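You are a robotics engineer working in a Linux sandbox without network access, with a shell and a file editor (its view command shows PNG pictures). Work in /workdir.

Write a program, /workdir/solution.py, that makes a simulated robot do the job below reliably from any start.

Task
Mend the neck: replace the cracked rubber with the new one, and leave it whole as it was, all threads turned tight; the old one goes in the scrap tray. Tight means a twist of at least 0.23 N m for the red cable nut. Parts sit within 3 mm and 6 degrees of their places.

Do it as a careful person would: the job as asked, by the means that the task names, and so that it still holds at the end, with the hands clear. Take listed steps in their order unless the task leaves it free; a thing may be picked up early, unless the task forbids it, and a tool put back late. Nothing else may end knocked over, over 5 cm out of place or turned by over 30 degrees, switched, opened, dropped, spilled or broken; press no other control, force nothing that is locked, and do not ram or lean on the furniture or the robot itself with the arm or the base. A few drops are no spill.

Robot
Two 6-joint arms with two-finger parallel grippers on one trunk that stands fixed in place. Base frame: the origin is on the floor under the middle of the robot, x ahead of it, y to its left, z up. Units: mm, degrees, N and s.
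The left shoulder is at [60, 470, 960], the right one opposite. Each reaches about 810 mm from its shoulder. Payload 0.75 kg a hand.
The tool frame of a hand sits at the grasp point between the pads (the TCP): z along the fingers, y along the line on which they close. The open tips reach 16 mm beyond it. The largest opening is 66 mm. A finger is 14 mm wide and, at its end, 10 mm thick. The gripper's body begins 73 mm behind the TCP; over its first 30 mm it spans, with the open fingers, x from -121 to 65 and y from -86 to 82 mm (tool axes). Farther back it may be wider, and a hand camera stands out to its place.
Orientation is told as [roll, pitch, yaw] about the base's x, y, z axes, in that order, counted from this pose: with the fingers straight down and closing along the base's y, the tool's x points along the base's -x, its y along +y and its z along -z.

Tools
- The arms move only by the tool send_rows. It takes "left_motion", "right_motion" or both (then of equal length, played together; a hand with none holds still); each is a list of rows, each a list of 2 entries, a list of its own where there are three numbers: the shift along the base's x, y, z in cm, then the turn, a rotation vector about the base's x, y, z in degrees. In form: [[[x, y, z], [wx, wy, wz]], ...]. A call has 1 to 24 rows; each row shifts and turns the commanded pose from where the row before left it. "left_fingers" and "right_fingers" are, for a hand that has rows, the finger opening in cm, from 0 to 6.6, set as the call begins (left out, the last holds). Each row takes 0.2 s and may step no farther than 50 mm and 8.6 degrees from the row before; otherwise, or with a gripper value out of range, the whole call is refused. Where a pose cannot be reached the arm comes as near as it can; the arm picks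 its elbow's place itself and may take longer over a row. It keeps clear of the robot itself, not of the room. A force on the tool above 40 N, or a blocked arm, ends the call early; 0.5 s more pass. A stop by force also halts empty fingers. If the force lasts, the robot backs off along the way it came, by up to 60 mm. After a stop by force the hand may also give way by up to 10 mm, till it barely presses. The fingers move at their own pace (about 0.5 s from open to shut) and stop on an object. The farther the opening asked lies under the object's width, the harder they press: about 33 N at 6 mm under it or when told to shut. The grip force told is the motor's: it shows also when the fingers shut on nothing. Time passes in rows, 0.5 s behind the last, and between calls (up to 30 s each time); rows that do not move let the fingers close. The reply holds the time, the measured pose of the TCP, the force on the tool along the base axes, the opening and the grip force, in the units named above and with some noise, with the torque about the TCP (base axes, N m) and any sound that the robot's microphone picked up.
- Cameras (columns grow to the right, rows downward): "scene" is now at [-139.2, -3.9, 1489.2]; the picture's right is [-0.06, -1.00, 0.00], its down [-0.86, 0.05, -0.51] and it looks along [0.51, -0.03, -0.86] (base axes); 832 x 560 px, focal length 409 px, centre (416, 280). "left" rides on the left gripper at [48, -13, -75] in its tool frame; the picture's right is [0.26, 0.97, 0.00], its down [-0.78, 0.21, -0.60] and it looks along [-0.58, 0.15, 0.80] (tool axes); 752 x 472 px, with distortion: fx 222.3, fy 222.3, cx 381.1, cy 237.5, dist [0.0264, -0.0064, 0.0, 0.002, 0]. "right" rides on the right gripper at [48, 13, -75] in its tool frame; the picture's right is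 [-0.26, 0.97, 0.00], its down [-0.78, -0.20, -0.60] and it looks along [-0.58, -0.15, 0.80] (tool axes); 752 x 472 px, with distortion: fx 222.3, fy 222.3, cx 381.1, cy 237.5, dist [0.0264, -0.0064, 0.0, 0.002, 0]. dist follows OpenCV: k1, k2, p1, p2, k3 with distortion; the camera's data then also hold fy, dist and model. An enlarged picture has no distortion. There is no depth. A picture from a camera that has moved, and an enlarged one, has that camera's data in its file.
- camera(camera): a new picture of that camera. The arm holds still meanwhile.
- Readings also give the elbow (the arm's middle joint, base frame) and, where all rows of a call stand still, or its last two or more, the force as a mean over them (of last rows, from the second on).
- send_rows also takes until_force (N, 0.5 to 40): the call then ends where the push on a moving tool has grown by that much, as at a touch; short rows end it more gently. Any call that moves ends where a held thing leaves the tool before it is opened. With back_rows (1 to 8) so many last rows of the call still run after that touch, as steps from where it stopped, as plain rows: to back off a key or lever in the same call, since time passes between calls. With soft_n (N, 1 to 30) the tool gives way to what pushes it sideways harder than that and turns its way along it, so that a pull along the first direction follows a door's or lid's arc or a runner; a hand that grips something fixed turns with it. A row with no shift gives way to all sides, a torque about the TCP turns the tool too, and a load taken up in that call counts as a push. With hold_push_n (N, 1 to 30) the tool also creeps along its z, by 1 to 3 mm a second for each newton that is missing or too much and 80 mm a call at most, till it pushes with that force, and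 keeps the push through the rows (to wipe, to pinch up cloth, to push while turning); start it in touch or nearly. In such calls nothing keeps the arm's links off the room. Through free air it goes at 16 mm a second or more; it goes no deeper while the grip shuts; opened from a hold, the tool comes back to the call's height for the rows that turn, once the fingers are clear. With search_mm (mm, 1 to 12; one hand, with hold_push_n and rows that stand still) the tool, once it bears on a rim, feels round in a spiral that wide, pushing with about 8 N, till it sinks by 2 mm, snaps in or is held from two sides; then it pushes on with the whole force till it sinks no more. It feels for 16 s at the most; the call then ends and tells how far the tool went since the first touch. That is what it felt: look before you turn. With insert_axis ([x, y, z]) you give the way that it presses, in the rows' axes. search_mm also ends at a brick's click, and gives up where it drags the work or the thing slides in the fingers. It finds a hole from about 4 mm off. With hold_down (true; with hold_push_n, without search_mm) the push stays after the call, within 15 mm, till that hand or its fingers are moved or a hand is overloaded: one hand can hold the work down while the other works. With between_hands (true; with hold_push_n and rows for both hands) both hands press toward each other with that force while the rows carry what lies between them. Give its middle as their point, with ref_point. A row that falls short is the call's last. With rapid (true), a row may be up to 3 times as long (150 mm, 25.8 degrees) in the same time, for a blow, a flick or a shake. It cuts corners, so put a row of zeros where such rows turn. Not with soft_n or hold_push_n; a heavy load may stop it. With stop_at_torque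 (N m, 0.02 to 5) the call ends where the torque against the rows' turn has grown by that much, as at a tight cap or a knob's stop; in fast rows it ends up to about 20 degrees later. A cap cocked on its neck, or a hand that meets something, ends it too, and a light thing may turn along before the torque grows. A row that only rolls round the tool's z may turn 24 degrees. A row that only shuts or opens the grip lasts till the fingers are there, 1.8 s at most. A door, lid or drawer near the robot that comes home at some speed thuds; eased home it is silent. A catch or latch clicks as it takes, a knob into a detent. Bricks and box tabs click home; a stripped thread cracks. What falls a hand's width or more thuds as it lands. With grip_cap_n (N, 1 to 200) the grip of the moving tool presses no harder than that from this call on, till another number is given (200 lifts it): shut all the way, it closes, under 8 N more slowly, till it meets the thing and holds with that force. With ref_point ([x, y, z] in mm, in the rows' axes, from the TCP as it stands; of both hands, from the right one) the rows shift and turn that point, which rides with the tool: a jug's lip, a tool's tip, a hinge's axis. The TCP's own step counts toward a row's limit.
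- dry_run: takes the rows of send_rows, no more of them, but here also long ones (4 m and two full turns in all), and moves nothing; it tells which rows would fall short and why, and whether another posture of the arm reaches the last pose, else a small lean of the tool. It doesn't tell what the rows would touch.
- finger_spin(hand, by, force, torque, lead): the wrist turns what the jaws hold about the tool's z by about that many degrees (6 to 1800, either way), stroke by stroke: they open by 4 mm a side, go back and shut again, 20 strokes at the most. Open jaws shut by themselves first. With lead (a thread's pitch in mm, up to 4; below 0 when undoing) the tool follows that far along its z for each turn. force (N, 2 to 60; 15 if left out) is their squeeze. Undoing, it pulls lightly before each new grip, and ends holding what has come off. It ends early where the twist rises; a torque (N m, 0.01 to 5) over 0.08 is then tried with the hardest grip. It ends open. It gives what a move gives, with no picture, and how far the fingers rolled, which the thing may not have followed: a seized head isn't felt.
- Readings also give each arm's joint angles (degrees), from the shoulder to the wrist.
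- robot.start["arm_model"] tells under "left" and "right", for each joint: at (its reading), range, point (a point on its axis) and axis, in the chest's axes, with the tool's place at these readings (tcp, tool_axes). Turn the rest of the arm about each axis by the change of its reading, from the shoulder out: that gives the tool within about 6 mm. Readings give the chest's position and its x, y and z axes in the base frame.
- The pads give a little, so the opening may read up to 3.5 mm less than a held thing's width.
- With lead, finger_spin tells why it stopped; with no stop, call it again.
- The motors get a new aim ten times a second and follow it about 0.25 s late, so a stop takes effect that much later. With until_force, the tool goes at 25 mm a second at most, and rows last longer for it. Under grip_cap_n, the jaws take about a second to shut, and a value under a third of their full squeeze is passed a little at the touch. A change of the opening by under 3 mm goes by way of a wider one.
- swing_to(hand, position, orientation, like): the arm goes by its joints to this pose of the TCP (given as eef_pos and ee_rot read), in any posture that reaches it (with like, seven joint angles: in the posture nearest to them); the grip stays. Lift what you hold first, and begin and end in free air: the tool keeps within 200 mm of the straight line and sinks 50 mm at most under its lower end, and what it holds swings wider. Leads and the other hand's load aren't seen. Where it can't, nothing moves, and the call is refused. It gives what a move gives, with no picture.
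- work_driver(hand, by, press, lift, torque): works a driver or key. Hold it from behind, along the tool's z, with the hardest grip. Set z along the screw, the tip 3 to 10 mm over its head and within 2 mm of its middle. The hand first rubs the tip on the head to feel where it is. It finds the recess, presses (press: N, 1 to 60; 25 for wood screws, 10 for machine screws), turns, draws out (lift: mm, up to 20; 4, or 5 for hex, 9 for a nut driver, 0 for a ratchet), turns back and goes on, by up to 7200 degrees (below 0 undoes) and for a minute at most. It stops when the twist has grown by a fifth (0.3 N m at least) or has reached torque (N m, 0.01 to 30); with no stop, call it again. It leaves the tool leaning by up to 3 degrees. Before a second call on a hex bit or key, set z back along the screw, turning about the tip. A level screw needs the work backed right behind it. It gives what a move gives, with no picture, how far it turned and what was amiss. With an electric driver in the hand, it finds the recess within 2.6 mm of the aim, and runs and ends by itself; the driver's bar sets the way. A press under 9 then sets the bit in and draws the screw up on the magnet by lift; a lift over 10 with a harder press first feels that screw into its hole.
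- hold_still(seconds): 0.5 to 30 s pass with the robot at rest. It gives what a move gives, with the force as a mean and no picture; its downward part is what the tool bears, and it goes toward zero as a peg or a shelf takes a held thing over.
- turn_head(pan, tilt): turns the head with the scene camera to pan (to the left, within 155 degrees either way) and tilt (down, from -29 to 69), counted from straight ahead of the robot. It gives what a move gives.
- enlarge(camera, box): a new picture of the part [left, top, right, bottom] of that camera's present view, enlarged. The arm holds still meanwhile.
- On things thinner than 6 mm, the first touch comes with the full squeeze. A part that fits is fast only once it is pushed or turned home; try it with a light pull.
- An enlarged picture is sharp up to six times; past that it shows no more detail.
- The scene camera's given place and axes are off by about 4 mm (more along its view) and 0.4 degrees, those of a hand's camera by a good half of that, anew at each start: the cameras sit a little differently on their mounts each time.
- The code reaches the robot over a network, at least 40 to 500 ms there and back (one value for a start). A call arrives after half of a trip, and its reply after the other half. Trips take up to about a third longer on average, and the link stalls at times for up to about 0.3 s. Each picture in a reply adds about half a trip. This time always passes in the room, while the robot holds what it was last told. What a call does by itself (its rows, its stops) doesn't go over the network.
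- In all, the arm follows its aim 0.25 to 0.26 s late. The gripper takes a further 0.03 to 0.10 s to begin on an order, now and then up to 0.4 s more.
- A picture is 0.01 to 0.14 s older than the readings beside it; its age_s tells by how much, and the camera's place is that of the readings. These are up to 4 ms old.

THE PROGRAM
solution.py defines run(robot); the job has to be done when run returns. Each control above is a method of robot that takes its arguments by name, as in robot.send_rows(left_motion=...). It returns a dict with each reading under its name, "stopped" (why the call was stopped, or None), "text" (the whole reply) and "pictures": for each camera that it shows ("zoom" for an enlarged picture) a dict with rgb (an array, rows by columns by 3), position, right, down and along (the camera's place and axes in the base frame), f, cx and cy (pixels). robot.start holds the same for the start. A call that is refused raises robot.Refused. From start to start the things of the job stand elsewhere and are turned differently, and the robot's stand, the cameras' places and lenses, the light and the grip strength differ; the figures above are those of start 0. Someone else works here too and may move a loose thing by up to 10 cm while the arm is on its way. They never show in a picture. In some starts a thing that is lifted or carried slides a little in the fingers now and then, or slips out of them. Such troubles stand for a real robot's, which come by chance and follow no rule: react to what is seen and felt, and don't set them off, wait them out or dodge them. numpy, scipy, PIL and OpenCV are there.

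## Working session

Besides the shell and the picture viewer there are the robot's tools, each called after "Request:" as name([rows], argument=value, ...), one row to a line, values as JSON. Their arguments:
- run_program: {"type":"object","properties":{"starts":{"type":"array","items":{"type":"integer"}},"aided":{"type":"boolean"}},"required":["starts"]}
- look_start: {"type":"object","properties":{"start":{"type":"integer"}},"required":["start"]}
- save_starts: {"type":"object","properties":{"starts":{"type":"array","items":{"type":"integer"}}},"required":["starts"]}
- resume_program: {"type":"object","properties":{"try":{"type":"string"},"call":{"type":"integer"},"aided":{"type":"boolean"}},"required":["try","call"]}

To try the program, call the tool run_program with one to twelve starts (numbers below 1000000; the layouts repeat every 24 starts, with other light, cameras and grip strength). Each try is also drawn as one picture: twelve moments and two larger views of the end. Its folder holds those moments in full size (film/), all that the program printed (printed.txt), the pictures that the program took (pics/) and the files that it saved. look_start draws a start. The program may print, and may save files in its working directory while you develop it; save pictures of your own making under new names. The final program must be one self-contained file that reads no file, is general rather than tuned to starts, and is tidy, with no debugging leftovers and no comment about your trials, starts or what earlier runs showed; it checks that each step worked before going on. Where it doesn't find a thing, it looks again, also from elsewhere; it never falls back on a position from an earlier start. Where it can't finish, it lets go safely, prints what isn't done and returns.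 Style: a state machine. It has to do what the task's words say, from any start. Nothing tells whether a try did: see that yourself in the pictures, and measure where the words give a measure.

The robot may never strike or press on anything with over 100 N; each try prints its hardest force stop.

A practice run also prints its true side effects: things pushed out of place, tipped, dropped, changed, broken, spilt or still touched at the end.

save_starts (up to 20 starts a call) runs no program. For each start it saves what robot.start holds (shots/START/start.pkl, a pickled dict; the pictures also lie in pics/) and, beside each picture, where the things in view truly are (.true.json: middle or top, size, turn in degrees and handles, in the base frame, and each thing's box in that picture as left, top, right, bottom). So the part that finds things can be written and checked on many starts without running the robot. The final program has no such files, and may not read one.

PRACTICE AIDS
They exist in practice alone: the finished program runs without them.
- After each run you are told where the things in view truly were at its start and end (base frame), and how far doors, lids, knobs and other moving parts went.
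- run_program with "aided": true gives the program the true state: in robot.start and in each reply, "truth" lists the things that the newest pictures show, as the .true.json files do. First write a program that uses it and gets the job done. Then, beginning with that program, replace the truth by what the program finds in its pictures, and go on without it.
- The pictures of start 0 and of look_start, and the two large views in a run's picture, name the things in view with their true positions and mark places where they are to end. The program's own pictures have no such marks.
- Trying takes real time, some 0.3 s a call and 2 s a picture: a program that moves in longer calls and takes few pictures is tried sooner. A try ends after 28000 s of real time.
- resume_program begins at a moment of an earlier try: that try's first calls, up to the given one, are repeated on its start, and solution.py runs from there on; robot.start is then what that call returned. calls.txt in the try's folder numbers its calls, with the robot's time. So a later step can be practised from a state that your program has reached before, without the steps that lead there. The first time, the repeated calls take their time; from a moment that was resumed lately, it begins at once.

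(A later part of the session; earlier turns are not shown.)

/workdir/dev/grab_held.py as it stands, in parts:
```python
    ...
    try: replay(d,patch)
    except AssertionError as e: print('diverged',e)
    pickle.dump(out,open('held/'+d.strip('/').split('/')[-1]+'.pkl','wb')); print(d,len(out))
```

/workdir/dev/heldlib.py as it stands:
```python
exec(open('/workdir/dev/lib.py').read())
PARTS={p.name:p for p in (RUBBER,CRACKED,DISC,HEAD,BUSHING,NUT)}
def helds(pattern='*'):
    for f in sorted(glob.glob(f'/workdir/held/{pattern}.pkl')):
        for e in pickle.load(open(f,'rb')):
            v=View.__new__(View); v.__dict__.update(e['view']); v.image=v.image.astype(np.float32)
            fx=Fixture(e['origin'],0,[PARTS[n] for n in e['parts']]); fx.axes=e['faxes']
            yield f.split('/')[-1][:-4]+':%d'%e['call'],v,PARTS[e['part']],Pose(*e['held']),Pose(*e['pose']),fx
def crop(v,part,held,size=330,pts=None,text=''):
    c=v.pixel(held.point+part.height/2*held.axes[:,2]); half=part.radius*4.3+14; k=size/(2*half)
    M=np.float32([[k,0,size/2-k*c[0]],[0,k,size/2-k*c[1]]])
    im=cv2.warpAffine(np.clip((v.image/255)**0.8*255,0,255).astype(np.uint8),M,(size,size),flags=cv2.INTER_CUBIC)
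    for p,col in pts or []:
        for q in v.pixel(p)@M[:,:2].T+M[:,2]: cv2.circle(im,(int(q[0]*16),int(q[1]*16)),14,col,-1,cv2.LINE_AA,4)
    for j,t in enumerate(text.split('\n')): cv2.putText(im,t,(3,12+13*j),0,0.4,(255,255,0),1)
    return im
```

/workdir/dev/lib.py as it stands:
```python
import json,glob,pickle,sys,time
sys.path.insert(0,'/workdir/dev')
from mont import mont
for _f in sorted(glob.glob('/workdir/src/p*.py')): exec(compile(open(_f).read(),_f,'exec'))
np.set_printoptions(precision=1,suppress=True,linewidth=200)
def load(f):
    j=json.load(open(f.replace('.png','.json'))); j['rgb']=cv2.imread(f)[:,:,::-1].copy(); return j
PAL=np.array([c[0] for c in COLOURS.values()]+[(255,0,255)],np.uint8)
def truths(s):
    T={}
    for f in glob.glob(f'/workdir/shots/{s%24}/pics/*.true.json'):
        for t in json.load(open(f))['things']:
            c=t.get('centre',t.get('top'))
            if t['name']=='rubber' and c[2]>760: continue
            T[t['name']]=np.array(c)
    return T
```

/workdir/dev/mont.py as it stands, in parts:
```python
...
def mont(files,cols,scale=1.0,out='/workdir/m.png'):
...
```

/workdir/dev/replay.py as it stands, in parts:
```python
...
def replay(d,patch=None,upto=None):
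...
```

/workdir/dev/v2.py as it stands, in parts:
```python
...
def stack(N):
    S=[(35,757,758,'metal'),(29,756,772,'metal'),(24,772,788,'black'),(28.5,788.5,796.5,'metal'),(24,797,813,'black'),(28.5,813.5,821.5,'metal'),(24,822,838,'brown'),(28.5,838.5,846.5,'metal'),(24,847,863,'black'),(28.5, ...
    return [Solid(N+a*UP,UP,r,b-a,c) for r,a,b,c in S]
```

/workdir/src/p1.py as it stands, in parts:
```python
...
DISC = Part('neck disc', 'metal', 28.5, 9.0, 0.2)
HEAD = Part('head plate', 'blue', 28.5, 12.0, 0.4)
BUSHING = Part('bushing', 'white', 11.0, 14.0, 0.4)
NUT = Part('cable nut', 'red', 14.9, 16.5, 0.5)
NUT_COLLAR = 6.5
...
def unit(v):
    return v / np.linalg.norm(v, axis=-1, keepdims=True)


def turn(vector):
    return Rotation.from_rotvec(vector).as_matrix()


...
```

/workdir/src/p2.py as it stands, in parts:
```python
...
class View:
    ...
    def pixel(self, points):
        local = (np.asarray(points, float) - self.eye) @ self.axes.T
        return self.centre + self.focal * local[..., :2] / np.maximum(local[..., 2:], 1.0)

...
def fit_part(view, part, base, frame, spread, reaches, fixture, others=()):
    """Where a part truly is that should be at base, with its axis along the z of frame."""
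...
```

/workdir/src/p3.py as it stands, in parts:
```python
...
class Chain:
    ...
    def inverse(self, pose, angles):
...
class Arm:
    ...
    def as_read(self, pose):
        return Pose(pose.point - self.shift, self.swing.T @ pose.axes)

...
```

View /workdir/m.png

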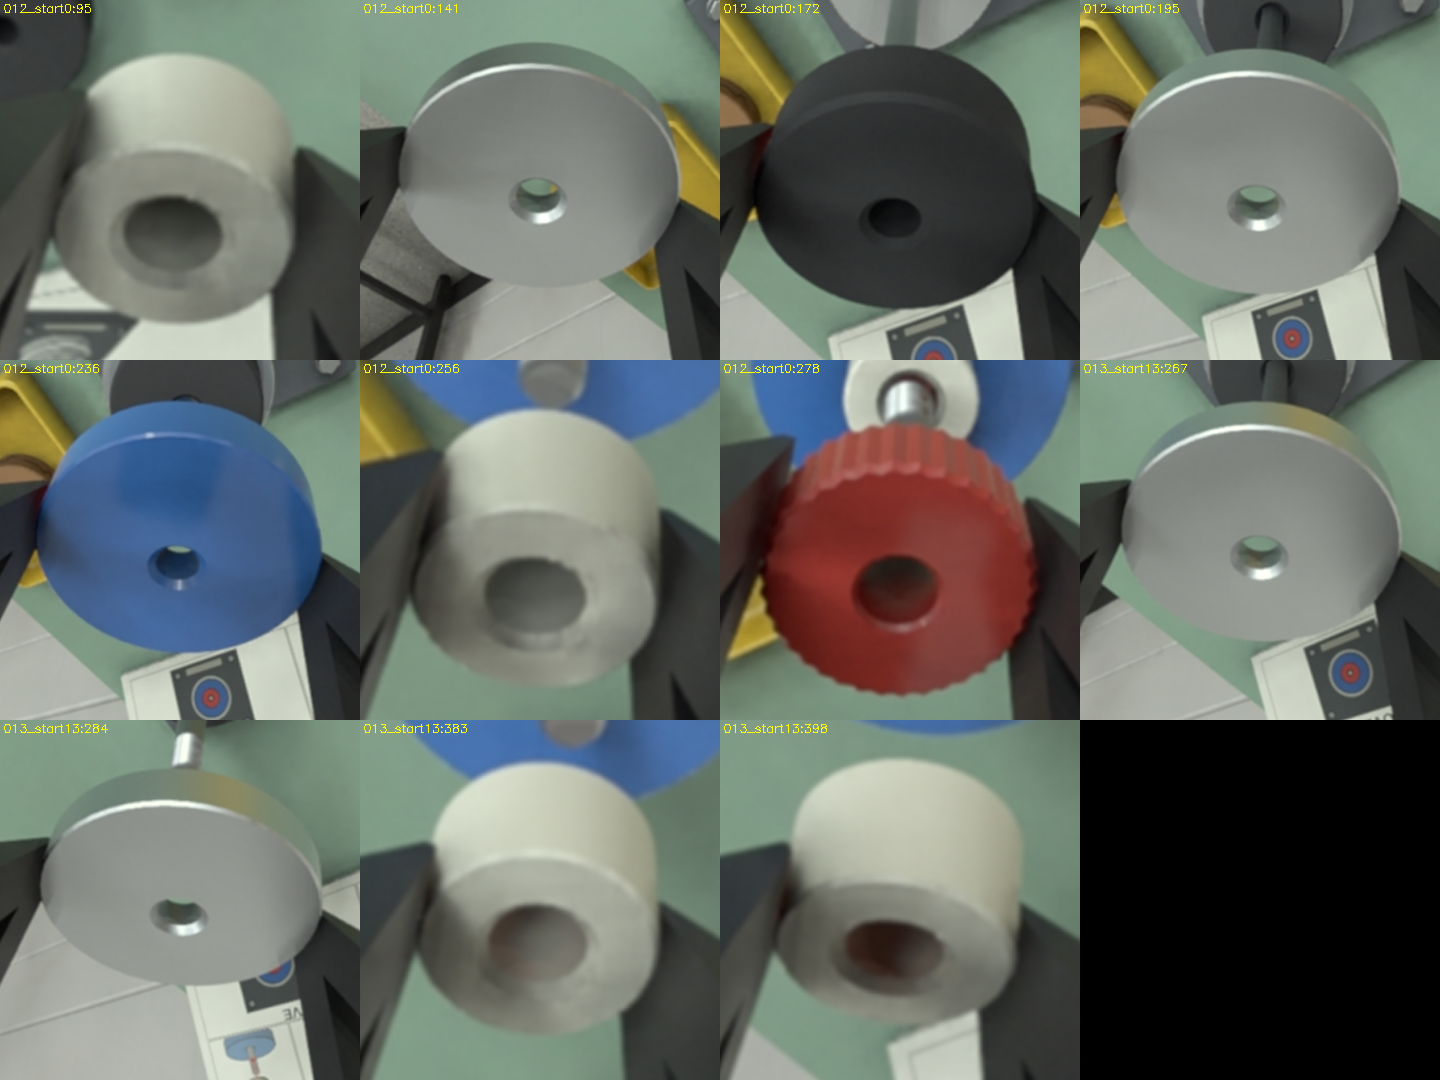

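```bash
cd /workdir && cat > dev/held2.py <<'E'
exec(open('/workdir/dev/heldlib.py').read())
from scipy.optimize import minimize
def rims(part, toward, bore=4.5, cham=1.5, edge=None):
    """(radius, height, first angle, last angle) about the direction toward the eye"""
    R,h=part.radius,part.height; e=edge if edge is not None else {DISC:0.8,HEAD:0.8,BUSHING:0.6,NUT:0.6}.get(part,1.0)
    low=(NUT_COLLAR if part is NUT else 0)+part.chamfer
    arcs=[(R,low,-65,65,26),(R,h-e,-75,75,16),(R-e,h,-75,75,16),(R,h-part.chamfer,80,280,40),(bore+cham,h,0,360,16),(bore,h-cham,80,280,14)]
    P=[];T=[]
    for r,z,a,b,n in arcs:
        t=toward+np.radians(a+(b-a)*(np.arange(n)+.5)/n)
        P.append(np.c_[r*np.cos(t),r*np.sin(t),np.full(n,z-h/2)]);T.append(np.c_[-np.sin(t),np.cos(t),0*t])
    return np.vstack(P),np.vstack(T)
def tensor(view,blur):
    im=cv2.GaussianBlur(np.log(view.image+25)*100,(0,0),blur)
    gx,gy=(cv2.Sobel(im,cv2.CV_32F,a,1-a,ksize=1)/2*max(blur,1) for a in (1,0))
    return np.dstack([(gx*gx).mean(2),(gx*gy).mean(2),(gy*gy).mean(2)])
def fit_held(view,part,held,**geo):
    mid=held.point+part.height/2*held.axes[:,2]; e=(view.eye-mid)@held.axes
    P,T=rims(part,np.arctan2(e[1],e[0]),**geo)
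    # hypotheses: shift across the ray, along the ray, sideways, tip, roll
    ray=unit(e*[1,0,1]); basis=np.array([np.cross([0,1,0],ray),ray,[0,1,0]])
    def place(H):
        A=held.axes@turn(np.radians(np.c_[H[:,4],H[:,3],0*H[:,3]])); return mid+H[:,:3]@basis@held.axes.T,A
    def score(H,J):
        c,A=place(H); X=c[:,None]+P@A.transpose(0,2,1); px=view.pixel(X); t=unit(view.pixel(X+0.1*T@A.transpose(0,2,1))-px)
        j=cv2.remap(J,px.astype(np.float32),None,cv2.INTER_LINEAR)
        across=j[...,0]*t[...,1]**2-2*j[...,1]*t[...,0]*t[...,1]+j[...,2]*t[...,0]**2
        g=np.sqrt(np.maximum(across,0))*(across/(j[...,0]+j[...,2]+0.1))**2
        return np.log1p(g/1.0).mean(1)-0.002*((H/[3,2,0.4,8,1])**2).sum(1)
    J=tensor(view,1.6)
    H=np.stack(np.meshgrid(np.arange(-8,8.1,0.5),np.arange(-6,6.1,2),[0],np.arange(-36,37,3),[0]),-1).reshape(-1,5).astype(float)
    s=score(H,J); best=H[s.argmax()]
    J=tensor(view,0.5); star=np.stack(np.meshgrid(*[[-1,0,1]]*5),-1).reshape(-1,5)*[0.3,1,0.3,1.5,0.8]
    for k in (1,1,1,.5,.5,.5,.25,.25,.12):
        H=best+k*star; s=score(H,J); best=H[s.argmax()]
    c,A=place(best[None]); c,A=c[0],A[0]
    return c-part.height/2*A[:,2],A,s.max(),best,c+P@A.T
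if __name__=='__main__':
    ims=[]
    for n,v,part,held,pose,fx in helds():
        t=time.time(); b,A,s,best,X=fit_held(v,part,held); t=time.time()-t
        b0,a0,s0=fit_part(v,part,held.point,held.axes,[3,.7,3,1.5,5,.1],(24,16,10,6,3,2),fx)
        print(f'{n:18} {part.name:15} {s:.2f}',(b-held.point)@held.axes,'tip %5.1f roll %4.1f'%(best[3],best[4]),'| old',(b0-held.point)@held.axes,'%5.1f %.2f'%((a0@held.axes)[0]*57,s0))
        if part in(DISC,BUSHING) or len(ims)<3: ims.append(crop(v,part,held,270,[(X,(255,0,255))],n))
    print(t); mont(ims[:24],6,1)
E
python3 dev/held2.py
```

```text
012_start0:80      cable nut       2.13 [-0.7 -0.4  0.2] tip   1.7 roll  1.3 | old [-0.3 -0.6  0.1]  -1.0 1.00
012_start0:95      bushing         2.21 [1.4 0.  0.2] tip   0.2 roll -0.5 | old [ 1.1 -0.1  0.8]   0.3 0.52
012_start0:110     head plate      2.41 [0.5 0.1 0.4] tip   0.0 roll  0.1 | old [0.6 0.1 0.4]   0.0 0.97
012_start0:125     rubber          2.46 [1.9 0.1 1.3] tip  -0.4 roll  0.1 | old [1.7 0.2 1.4]  -0.2 0.97
012_start0:141     neck disc       2.30 [1.5 0.1 0.5] tip  -0.4 roll  0.3 | old [2.3 0.3 2.1]   8.0 0.50
012_start0:172     rubber          2.44 [2.8 0.  0.6] tip  -0.2 roll  0.3 | old [2.8 0.2 0.6]  -0.6 0.95
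012_start0:195     neck disc       2.30 [2.1 0.  2. ] tip  -0.6 roll -0.4 | old [ 2.8 -0.   1.1]  -1.2 0.50
012_start0:216     rubber          2.47 [1.6 0.1 0.4] tip   0.6 roll  0.0 | old [1.5 0.2 0.5]   0.4 0.95
012_start0:236     head plate      2.41 [1.2 0.1 1.3] tip   0.0 roll  0.1 | old [1.3 0.1 1.2]  -0.2 1.00
012_start0:256     bushing         2.01 [0.2 0.  1.5] tip   0.8 roll -0.1 | old [0.4 0.1 1.5]   0.0 0.69
012_start0:278     cable nut       2.09 [1.1 0.3 0.6] tip   1.1 roll  0.5 | old [1.5 0.2 0.7]  -1.9 0.98
013_start13:130    cable nut       2.09 [ 0.2 -0.4  1.8] tip   1.7 roll -1.1 | old [ 0.9 -0.1  1.3]  -1.0 1.00
013_start13:145    bushing         2.12 [-0.9  0.1 -0.1] tip   2.8 roll  0.6 | old [-0.7  0.1  0. ]  -0.2 0.68
013_start13:160    head plate      2.29 [-1.   0.1 -0.2] tip  -0.6 roll -0.1 | old [-1.   0.1 -0.3]  -0.4 0.97
013_start13:176    rubber          2.37 [-0.7 -0.  -0.4] tip  -0.6 roll -0.6 | old [-0.8  0.2 -0.4]  -0.5 0.92
013_start13:191    neck disc       2.12 [-0.4  0.1  0. ] tip   0.0 roll -0.3 | old [0.5 0.3 2.4]   7.2 0.45
013_start13:225    rubber          2.36 [ 1.3 -0.   0.2] tip  -0.6 roll  0.3 | old [ 0.8 -0.1  0.5]  -0.4 1.00
013_start13:242    rubber          2.40 [-0.3  0.   0.4] tip   0.4 roll  0.8 | old [-0.5 -0.   0.6]   0.3 0.95
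013_start13:267    neck disc       2.06 [0.1 0.  0.8] tip   1.1 roll -0.5 | old [0.  0.1 1. ]   1.5 0.51
013_start13:273    neck disc       2.02 [-1.2 -0.1  0.4] tip   8.8 roll -0.4 | old [-0.6 -0.  -0.5]   8.1 0.48
013_start13:284    neck disc       2.07 [-0.9 -0.   0.8] tip   1.1 roll  0.1 | old [0.7 0.4 4.4]   6.0 0.44
013_start13:287    neck disc       2.17 [-0.8  0.   0.7] tip   1.1 roll  0.1 | old [1.1 0.3 3.7]   6.4 0.43
013_start13:303    neck disc       2.09 [ 0.4  0.1 -1.8] tip  -0.2 roll  0.1 | old [ 0.2  0.2 -1.6]   0.5 0.72
013_start13:323    rubber          2.40 [ 0.8  0.  -1.1] tip  -1.3 roll -0.5 | old [ 0.7  0.1 -0.9]  -1.0 1.00
013_start13:362    head plate      2.25 [-2.2  0.1  0.1] tip  -0.9 roll  0.3 | old [-1.9  0.1 -0.2]  -1.5 0.98
013_start13:383    bushing         2.04 [-0.2 -0.   0.6] tip   1.3 roll -0.5 | old [ 0.  -0.   0.4]   0.9 0.73
013_start13:391    bushing         1.97 [-2.5  0.1  1.1] tip  10.7 roll  0.5 | old [-2.   0.1  0.7]   8.9 0.74
013_start13:398    bushing         2.03 [-0.3  0.1 -0.2] tip   3.6 roll -0.3 | old [-0.7 -0.   0.4]   2.6 0.69
013_start13:406    bushing         2.06 [-3.4 -0.   1. ] tip  15.6 roll  0.1 | old [-3.2 -0.1  1.4]  12.7 0.66
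013_start13:420    bushing         1.99 [ 0.1  0.2 -0.9] tip   4.5 roll  0.1 | old [ 0.4  0.1 -0.8]   2.1 0.54
013_start3:106     cable nut       0.96 [-2.5  0.9 -6.9] tip -19.9 roll  1.7 | old [1.7 0.2 1.7]   1.2 0.06
013_start4:85      cable nut       2.05 [ 0.  -0.7 -0.5] tip   1.3 roll -1.4 | old [ 0.1 -0.5 -0.3]  -0.4 0.85
013_start4:101     bushing         2.19 [0.6 0.1 0. ] tip   0.4 roll  0.1 | old [0.5 0.  0.3]  -0.1 1.00
013_start4:120     head plate      2.22 [1.2 0.1 0.2] tip  -0.2 roll  0.7 | old [ 1.4  0.2 -0.1]  -0.6 0.95
013_start4:135     rubber          2.48 [1.  0.2 0. ] tip   0.0 roll  0.7 | old [0.8 0.2 0.3]   0.1 0.98
013_start4:153     neck disc       2.12 [ 0.4  0.2 -0.2] tip   0.2 roll  0.5 | old [1.  0.3 3.5]   6.2 0.53
013_start4:189     rubber          2.35 [ 2.   0.3 -1.4] tip  -0.6 roll  0.6 | old [ 1.8  0.3 -1.2]  -0.4 0.90
013_start4:211     neck disc       2.30 [1.  0.1 1.6] tip  -0.8 roll  0.7 | old [1.6 0.  0.9]  -1.7 0.43
013_start4:214     neck disc       2.17 [1.  0.2 1.5] tip  -0.6 roll  0.6 | old [1.5 0.2 5.1]   5.8 0.47
013_start4:231     neck disc       2.30 [0.7 0.  1.3] tip  -0.6 roll  0.4 | old [ 1.3 -0.   0.5]  -1.7 0.45
013_start4:250     rubber          2.34 [1.7 0.2 0.5] tip  -0.2 roll  0.3 | old [1.6 0.2 0.6]  -0.4 0.95
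013_start4:269     head plate      2.26 [0.2 0.1 0.6] tip   0.0 roll  1.1 | old [0.4 0.2 0.4]  -0.6 0.98
013_start4:292     bushing         1.89 [0.6 0.2 1.5] tip   2.4 roll  1.0 | old [ 0.9 -0.   1.7]  -0.7 0.66
013_start4:314     cable nut       2.02 [-0.7 -0.1 -1.3] tip   5.4 roll -2.0 | old [ 0.7  0.3 -2.3]  -0.7 0.98
013_start7:81      cable nut       2.01 [-1.  -0.5  0.6] tip   5.4 roll -0.3 | old [-0.1 -0.6  0.2]  -0.1 0.58
013_start7:96      bushing         2.10 [-0.1 -0.1  0.2] tip   0.8 roll  0.1 | old [-2.7 -0.1 -0.9]   0.3 0.13
0.47182464599609375
```

View /workdir/m.png

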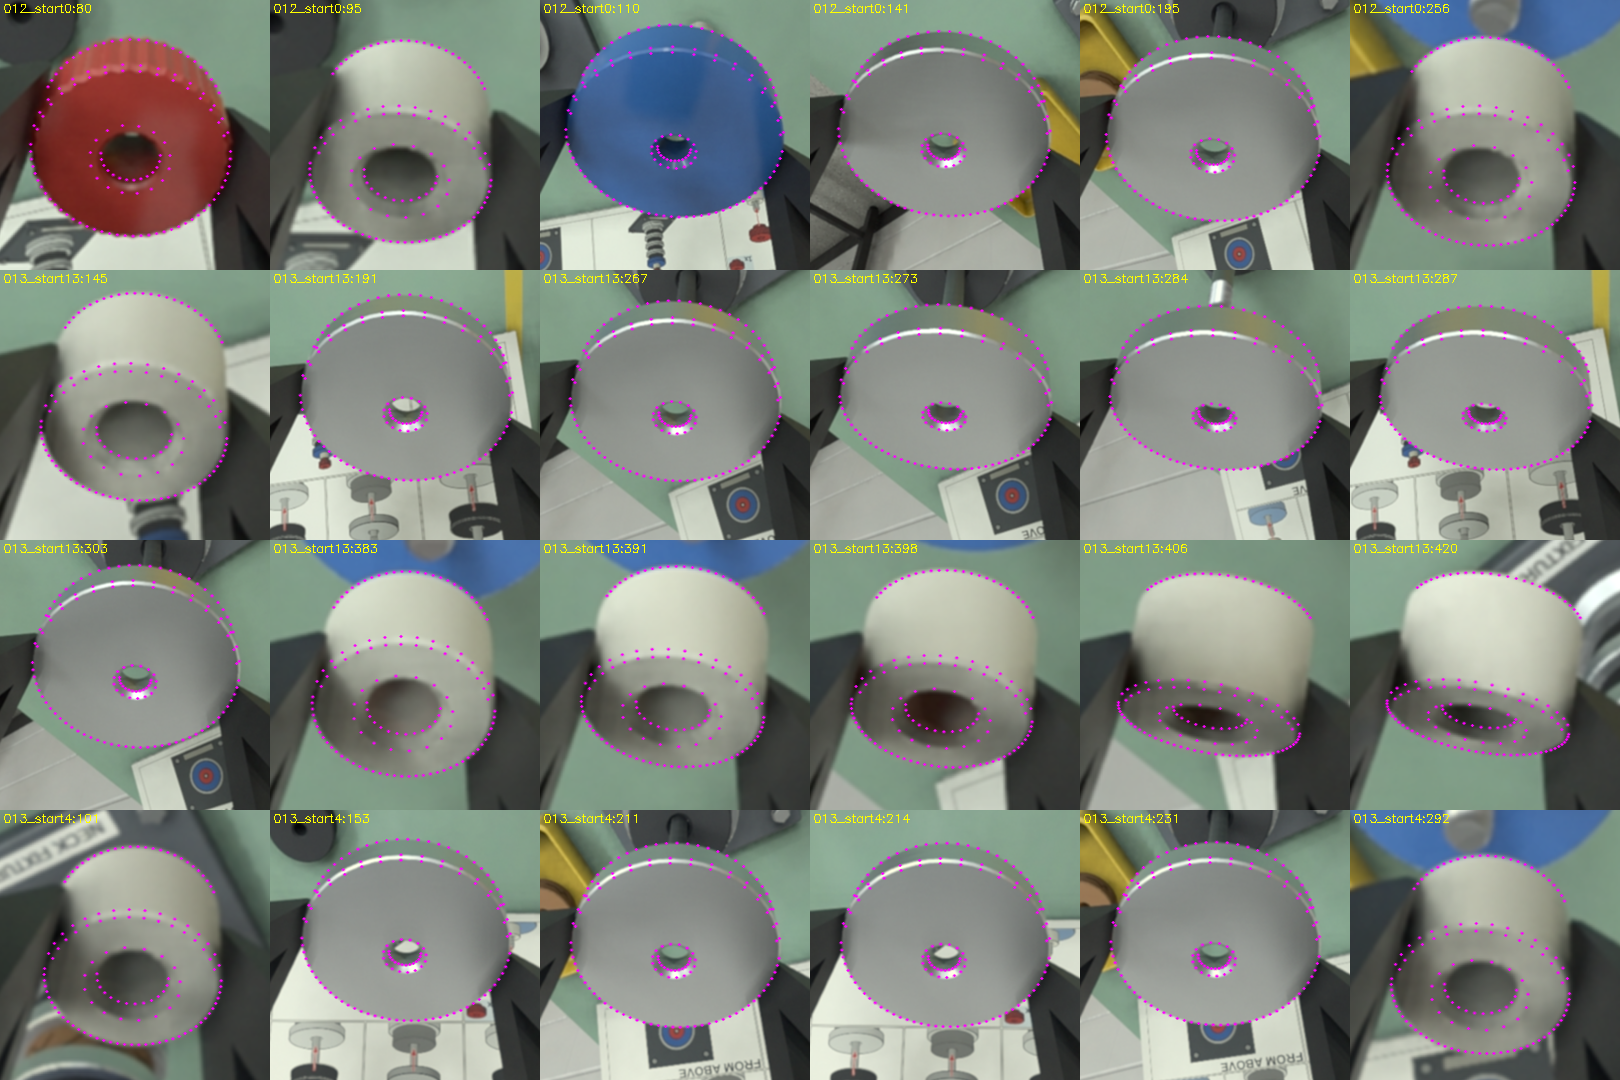

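```bash
cd /workdir && cat > dev/grab_moves.py <<'E'
import sys; sys.path.insert(0,'/workdir/dev')
from replay import *
out=[]
for d in sys.argv[1:]:
    def patch(G,r):
        old=G['Arm'].follow
        def f(self,path,free=True,**o):
            a0=self.angles.copy(); p0=self.pose; lead=self.lead.copy(); goal=self.chain.inverse(self.as_read(path[-1]),a0)
            old(self,path,free,**o)
            rad=(p0.point-self.chain.shoulder)*[1,1,0]; rr=np.linalg.norm(rad); rad/=rr; F=np.array([rad,np.cross([0,0,1],rad),[0,0,1]])
            out.append(dict(run=d,call=r.i,side=self.side,free=free,n=len(path),rapid=o.get('rapid',False),r=rr,d=F@(path[-1].point-p0.point),err=F@(self.pose.point-path[-1].point),dq=np.degrees(goal-a0),eq=np.degrees(self.angles-goal),lead=np.degrees(lead),q=np.degrees(goal),op=self.opening,z=p0.point[2]))
        G['Arm'].follow=f
    try: replay(d,patch)
    except AssertionError as e: print('diverged',e)
pickle.dump(out,open('moves.pkl','wb'))
E
python3 dev/grab_moves.py runs/012_start0 runs/013_start4 runs/013_start13; python3 - <<'E'
import pickle,numpy as np
np.set_printoptions(precision=2,suppress=True,linewidth=200)
M=pickle.load(open('/workdir/moves.pkl','rb'))
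def show(name,sel):
    S=[m for m in M if sel(m)]
    if not S: return
    e=np.array([m['err'] for m in S]); q=np.array([m['eq'] for m in S]); dq=np.array([m['dq'] for m in S])
    print(name,len(S),'err',e.mean(0),e.std(0),'\n    dq',dq.mean(0),'eq',q.mean(0),q.std(0))
lat=lambda m:np.linalg.norm(m['d'][:2])
show('insert',lambda m:not m['free'] and -17<m['d'][2]<-12 and m['z']>890 and m['err'][2]<5)
show('to above',lambda m:m['free'] and -26<m['d'][2]<-14 and m['z']>900 and lat(m)<6)
show('pick down table',lambda m:m['free'] and -24<m['d'][2]<-10 and m['z']<800 and lat(m)<6)
show('settle',lambda m:m['free'] and np.linalg.norm(m['d'])<5)
show('long down',lambda m:m['free'] and m['d'][2]<-100 and lat(m)<10)
show('long up',lambda m:m['d'][2]>100 and lat(m)<10)
for m in M:
    if not m['free'] and -17<m['d'][2]<-12 and m['z']>890: print(m['run'][-7:],m['call'],m['n'],m['err'],m['dq'][:5],m['eq'][:5],m['lead'][[1,2,4,7,8,10]])
E
```

```text
insert 16 err [ 1.01 -0.23  2.26] [0.66 0.56 1.08] 
    dq [ 0.    0.74  1.69  0.01 -2.41  0.01] eq [ 0.02 -0.16 -0.12  0.02 -0.09 -0.  ] [0.06 0.18 0.27 0.07 0.29 0.11]
to above 33 err [ 0.22  0.04 -0.13] [0.99 0.7  1.57] 
    dq [-0.07  0.37  3.51  0.13 -4.43 -0.03] eq [ 0.01  0.05 -0.06 -0.02  0.    0.05] [0.08 0.22 0.24 0.1  0.19 0.14]
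pick down table 21 err [-0.32  0.28  0.09] [0.89 0.44 1.35] 
    dq [-0.    2.04  0.06 -0.23 -2.07  0.27] eq [-0.03 -0.04  0.07 -0.06 -0.    0.01] [0.07 0.19 0.16 0.19 0.22 0.25]
settle 150 err [ 0.11  0.06 -0.36] [0.77 0.8  1.65] 
    dq [ -0.51   0.19  -0.48   1.63   0.52 -28.04] eq [-0.01  0.04 -0.   -0.01 -0.03 -0.  ] [ 0.08  0.18  0.27  0.12  0.23 41.56]
long down 43 err [0.11 0.02 0.29] [1.36 0.92 2.58] 
    dq [ -0.03  12.49  12.78  -0.79 -26.16   1.31] eq [-0.01 -0.02 -0.08 -1.97  0.23  1.98] [ 0.09  0.4   0.34 13.08  1.29 13.11]
long up 48 err [-0.12 -0.35 -5.75] [ 0.99  0.64 26.77] 
    dq [  0.   -15.8  -11.28   4.37  26.72  -4.85] eq [ 0.03  0.64  0.24 -2.07 -0.67  2.17] [ 0.07  3.51  1.06 14.38  3.96 14.59]
_start0 179 4 [ 1.04 -0.55  2.63] [-0.01  0.91  1.5   0.01 -2.31] [ 0.06 -0.22 -0.1  -0.   -0.11] [-1.21 -0.3  -0.14  0.78  0.39  0.17]
_start0 200 4 [ 1.54 -0.31  4.13] [-0.04  0.98  1.49 -0.08 -2.53] [ 0.01 -0.26 -0.33  0.07  0.11] [-1.16 -0.59  0.06  0.8   0.39  0.16]
_start0 219 4 [1.69 0.22 0.85] [ 0.02  0.8   1.5  -0.03 -2.48] [-0.03  0.01 -0.12  0.01 -0.33] [-1.01 -0.52 -0.26  0.75  0.42  0.12]
_start0 240 4 [ 0.79 -0.57  0.98] [ 0.03  0.85  1.65 -0.04 -2.47] [ 0.03 -0.06 -0.06  0.08 -0.15] [-1.09 -0.58 -0.13  0.73  0.37  0.12]
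_start0 261 4 [ 1.44 -0.8   0.87] [-0.    0.93  1.48 -0.12 -2.34] [ 0.05 -0.03 -0.06  0.12 -0.33] [-1.   -0.48 -0.11  0.75  0.31  0.1 ]
_start0 283 4 [ 1.23 -0.98  4.  ] [-0.03  0.54  1.58  0.14 -2.04] [ 0.13 -0.36 -0.15 -0.04 -0.11] [-1.16 -0.23 -0.15  0.72  0.33  0.1 ]
_start4 194 5 [0.8  0.29 1.94] [-0.01  0.97  1.63  0.11 -2.56] [-0.01 -0.09 -0.23 -0.09  0.17] [-1.23 -0.51 -0.08  0.73  0.28  0.07]
_start4 234 4 [1.79 0.06 2.06] [-0.03  0.8   1.55  0.06 -2.41] [ 0.01 -0.09 -0.21 -0.05 -0.18] [-1.06 -0.43 -0.16  0.74  0.31  0.12]
_start4 253 4 [1.6  0.94 1.77] [-0.03  0.95  1.4  -0.08 -2.29] [-0.12 -0.1  -0.12  0.06 -0.26] [-0.92 -0.62 -0.03  0.72  0.3   0.11]
_start4 273 4 [0.89 0.03 3.02] [ 0.06  1.05  1.16 -0.02 -2.04] [-0.01 -0.54  0.4   0.03 -0.7 ] [-1.36 -0.08 -0.29  0.78  0.33  0.04]
_start4 296 4 [0.74 0.1  3.04] [ 0.03  0.89  1.51 -0.04 -2.45] [-0.03 -0.4   0.12  0.05 -0.29] [-1.06 -0.46 -0.06  0.72  0.33 -0.02]
_start4 320 4 [1.7  0.2  3.32] [ 0.03  0.53  1.46  0.09 -1.88] [ 0.01  0.   -0.66 -0.09  0.37] [-1.13 -0.47  0.15  0.77  0.38  0.01]
start13 249 5 [ 0.04 -0.01  1.58] [ 0.02  0.35  2.36  0.05 -2.96] [-0.01 -0.06 -0.2   0.04  0.22] [-1.38 -0.65  0.01  0.74  0.53  0.22]
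start13 269 4 [ 0.85 -0.31 10.19] [ 0.05  0.5   1.97 -0.09 -2.35] [ 0.02 -0.84 -0.3   0.05  0.33] [-0.89 -0.69  0.04  0.66  0.39  0.14]
start13 280 4 [ 0.3  -2.08 10.07] [ 0.01  0.66  1.7  -0.17 -2.46] [ 0.19 -0.93 -0.19  0.06  0.44] [-1.57 -0.67  0.03  0.7   0.39  0.1 ]
start13 306 5 [-0.37 -0.91  3.45] [-0.01  0.34  2.37  0.05 -2.79] [ 0.11 -0.24 -0.23 -0.06  0.43] [-0.88 -0.52 -0.09  0.78  0.32 -0.03]
start13 325 4 [ 1.43 -0.1   0.99] [ 0.03  0.38  2.17 -0.11 -2.46] [-0.03  0.17 -0.49  0.1   0.12] [-1.1  -0.73 -0.18  0.8   0.39 -0.06]
start13 364 5 [-0.2  -1.28  1.58] [-0.02  0.5   2.15  0.1  -2.56] [ 0.09 -0.39  0.45  0.11 -0.34] [-1.44 -0.66 -0.06  0.85  0.41  0.09]
start13 387 4 [ 1.54 -0.24  9.44] [ 0.    0.37  2.08 -0.08 -2.35] [ 0.   -0.51 -0.77  0.06  0.56] [-1.4  -0.57 -0.01  0.92  0.38  0.1 ]
start13 394 4 [ 4.14 -0.6  12.33] [ 0.01  0.74  1.62 -0.13 -2.15] [ 0.02 -0.76 -0.67  0.07 -0.18] [-1.23 -0.52 -0.04  0.98  0.39  0.07]
start13 402 4 [ 1.01 -0.93  7.35] [ 0.02  0.83  1.6  -0.18 -2.45] [ 0.1  -0.48 -0.48 -0.03  0.49] [-1.23 -0.52  0.01  0.96  0.42  0.06]
start13 409 4 [ 3.27 -0.26 13.65] [-0.02  1.1   1.18 -0.33 -2.44] [ 0.01 -1.02 -0.41  0.02 -0.15] [-1.16 -0.6  -0.06  0.94  0.42  0.1 ]
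```

```bash
cd /workdir && rm held/013_start3.pkl; python3 - <<'E'
src=open('/workdir/dev/held2.py').read().split("if __name__")[0]; exec(src)
H=[h for h in helds() if h[2] is NUT]
# radial profiles for nut: score of single arcs at the old-fit pose
for n,v,part,held,pose,fx in H:
    b,a,s=fit_part(v,part,held.point,held.axes,[3,.7,3,1.5,5,.1],(24,16,10,6,3,2),fx)
    A=turn(np.cross(held.axes[:,2],a))@held.axes; J=tensor(v,0.5); e=(v.eye-b)@A; tw=np.arctan2(e[1],e[0])
    def sc(r,z,a0,a1):
        t=tw+np.radians(np.linspace(a0,a1,40)); X=b+np.c_[r*np.cos(t),r*np.sin(t),0*t+z]@A.T; T=np.c_[-np.sin(t),np.cos(t),0*t]@A.T
        px=v.pixel(X); tt=unit(v.pixel(X+.1*T)-px); j=cv2.remap(J,px[None].astype(np.float32),None,cv2.INTER_LINEAR)[0]
        return np.sqrt(np.maximum(j[:,0]*tt[:,1]**2-2*j[:,1]*tt[:,0]*tt[:,1]+j[:,2]*tt[:,0]**2,0)).mean()
    rs=np.arange(3,7,.25); print(n,'%.2f'%s)
    print('  hole near',np.round([sc(r,16.5,-70,70) for r in rs]).astype(int),'far',np.round([sc(r,16.5,110,250) for r in rs]).astype(int))
    print('  top near',np.round([sc(r,16.5,-60,60) for r in np.arange(13,16.5,.25)]).astype(int),'low',np.round([sc(14.9,z,-60,60) for z in np.arange(5,9,.25)]).astype(int))
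print(np.arange(3,7,.25).tolist())
E
python3 - <<'E'
import pickle,re
for s in (3,4,13):
    L=pickle.load(open(f'/workdir/runs/013_start{s}/log.pkl','rb'))
    print(s,[(i,l[:140]) for i,e in enumerate(L) for l in e.get('text','').split('\n') if 'out of reach' in l or 'thud' in l][:5])
print(L[0]['arm_model']['left']['range'])
E
```

```text
012_start0:80 1.00
  hole near [ 2  4  9 13 15 16 15 11  5  2  1  0  0  1  0  0] far [ 3  3  3  3  9 17 18 12  5  6  8  7  4  2  1  1]
  top near [ 1  4  9 10  7  4  5  6  5  4  4  3  4  4] low [ 7  8  9  9 10 11 12 13 13 13 13 12 11 10  9  8]
012_start0:278 0.98
  hole near [ 2  3  6 11 16 16 13  8  3  1  1  0  0  0  0  0] far [ 3  3  3  3  8 17 20 14  7  6  7  7  4  2  1  1]
  top near [3 7 9 7 4 4 5 4 3 3 3 3 3 4] low [ 8  9 10 10 11 13 13 14 14 15 14 14 13 11 10  9]
013_start13:130 1.00
  hole near [ 2  2  3  8 14 19 18 12  5  2  1  0  0  0  0  0] far [ 1  2  3  9 16 20 18 11  7  7  7  5  3  1  1  1]
  top near [3 7 9 8 5 3 5 7 6 4 3 3 3 3] low [ 4  5  6  8 10 12 14 16 17 17 17 15 13 11  9  7]
013_start4:85 0.85
  hole near [ 5  8 12 14 13 13 13 10  6  2  1  1  1  1  1  1] far [ 2  3  4  7 12 17 16 10  4  5  7  6  4  2  1  1]
  top near [1 3 6 8 7 5 5 6 6 4 4 3 3 4] low [ 6  7  9 10 11 13 14 15 16 16 16 15 14 12 11 10]
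013_start4:314 0.98
  hole near [ 2  4  8 12 15 14 11  7  3  1  1  1  0  0  0  0] far [ 3  3  3  5  9 14 15 12  6  5  6  6  5  3  1  1]
  top near [4 7 8 7 5 4 5 4 4 3 3 3 3 4] low [10 10 10 11 12 12 13 14 14 14 14 14 13 12 11 10]
013_start7:81 0.58
  hole near [ 3  5 10 14 12 12 14 12  6  2  1  1  1  1  1  1] far [ 2  3  3  5 12 18 16  9  5  7  7  5  3  1  1  1]
  top near [ 1  3  9 13 10  4  3  4  4  4  4  3  4  4] low [ 8  8  9  9  9 10 11 11 12 12 12 12 11 11 10  9]
[3.0, 3.25, 3.5, 3.75, 4.0, 4.25, 4.5, 4.75, 5.0, 5.25, 5.5, 5.75, 6.0, 6.25, 6.5, 6.75]
3 []
4 []
13 [(421, "left hand out of reach, approached as far as the arm can: row 10 (row 10: the arm can't take that pose from this posture; short by 8.0 mm an"), (424, "left hand out of reach, approached as far as the arm can: row 1 (row 1: the arm can't take that pose from this posture; short by 13.0 mm and")]
[[-175.0, 175.0], [-104.0, 70.0], [0.0, 0.0], [2.0, 178.0], [-175.0, 175.0], [-105.0, 126.0], [-175.0, 175.0]]
```

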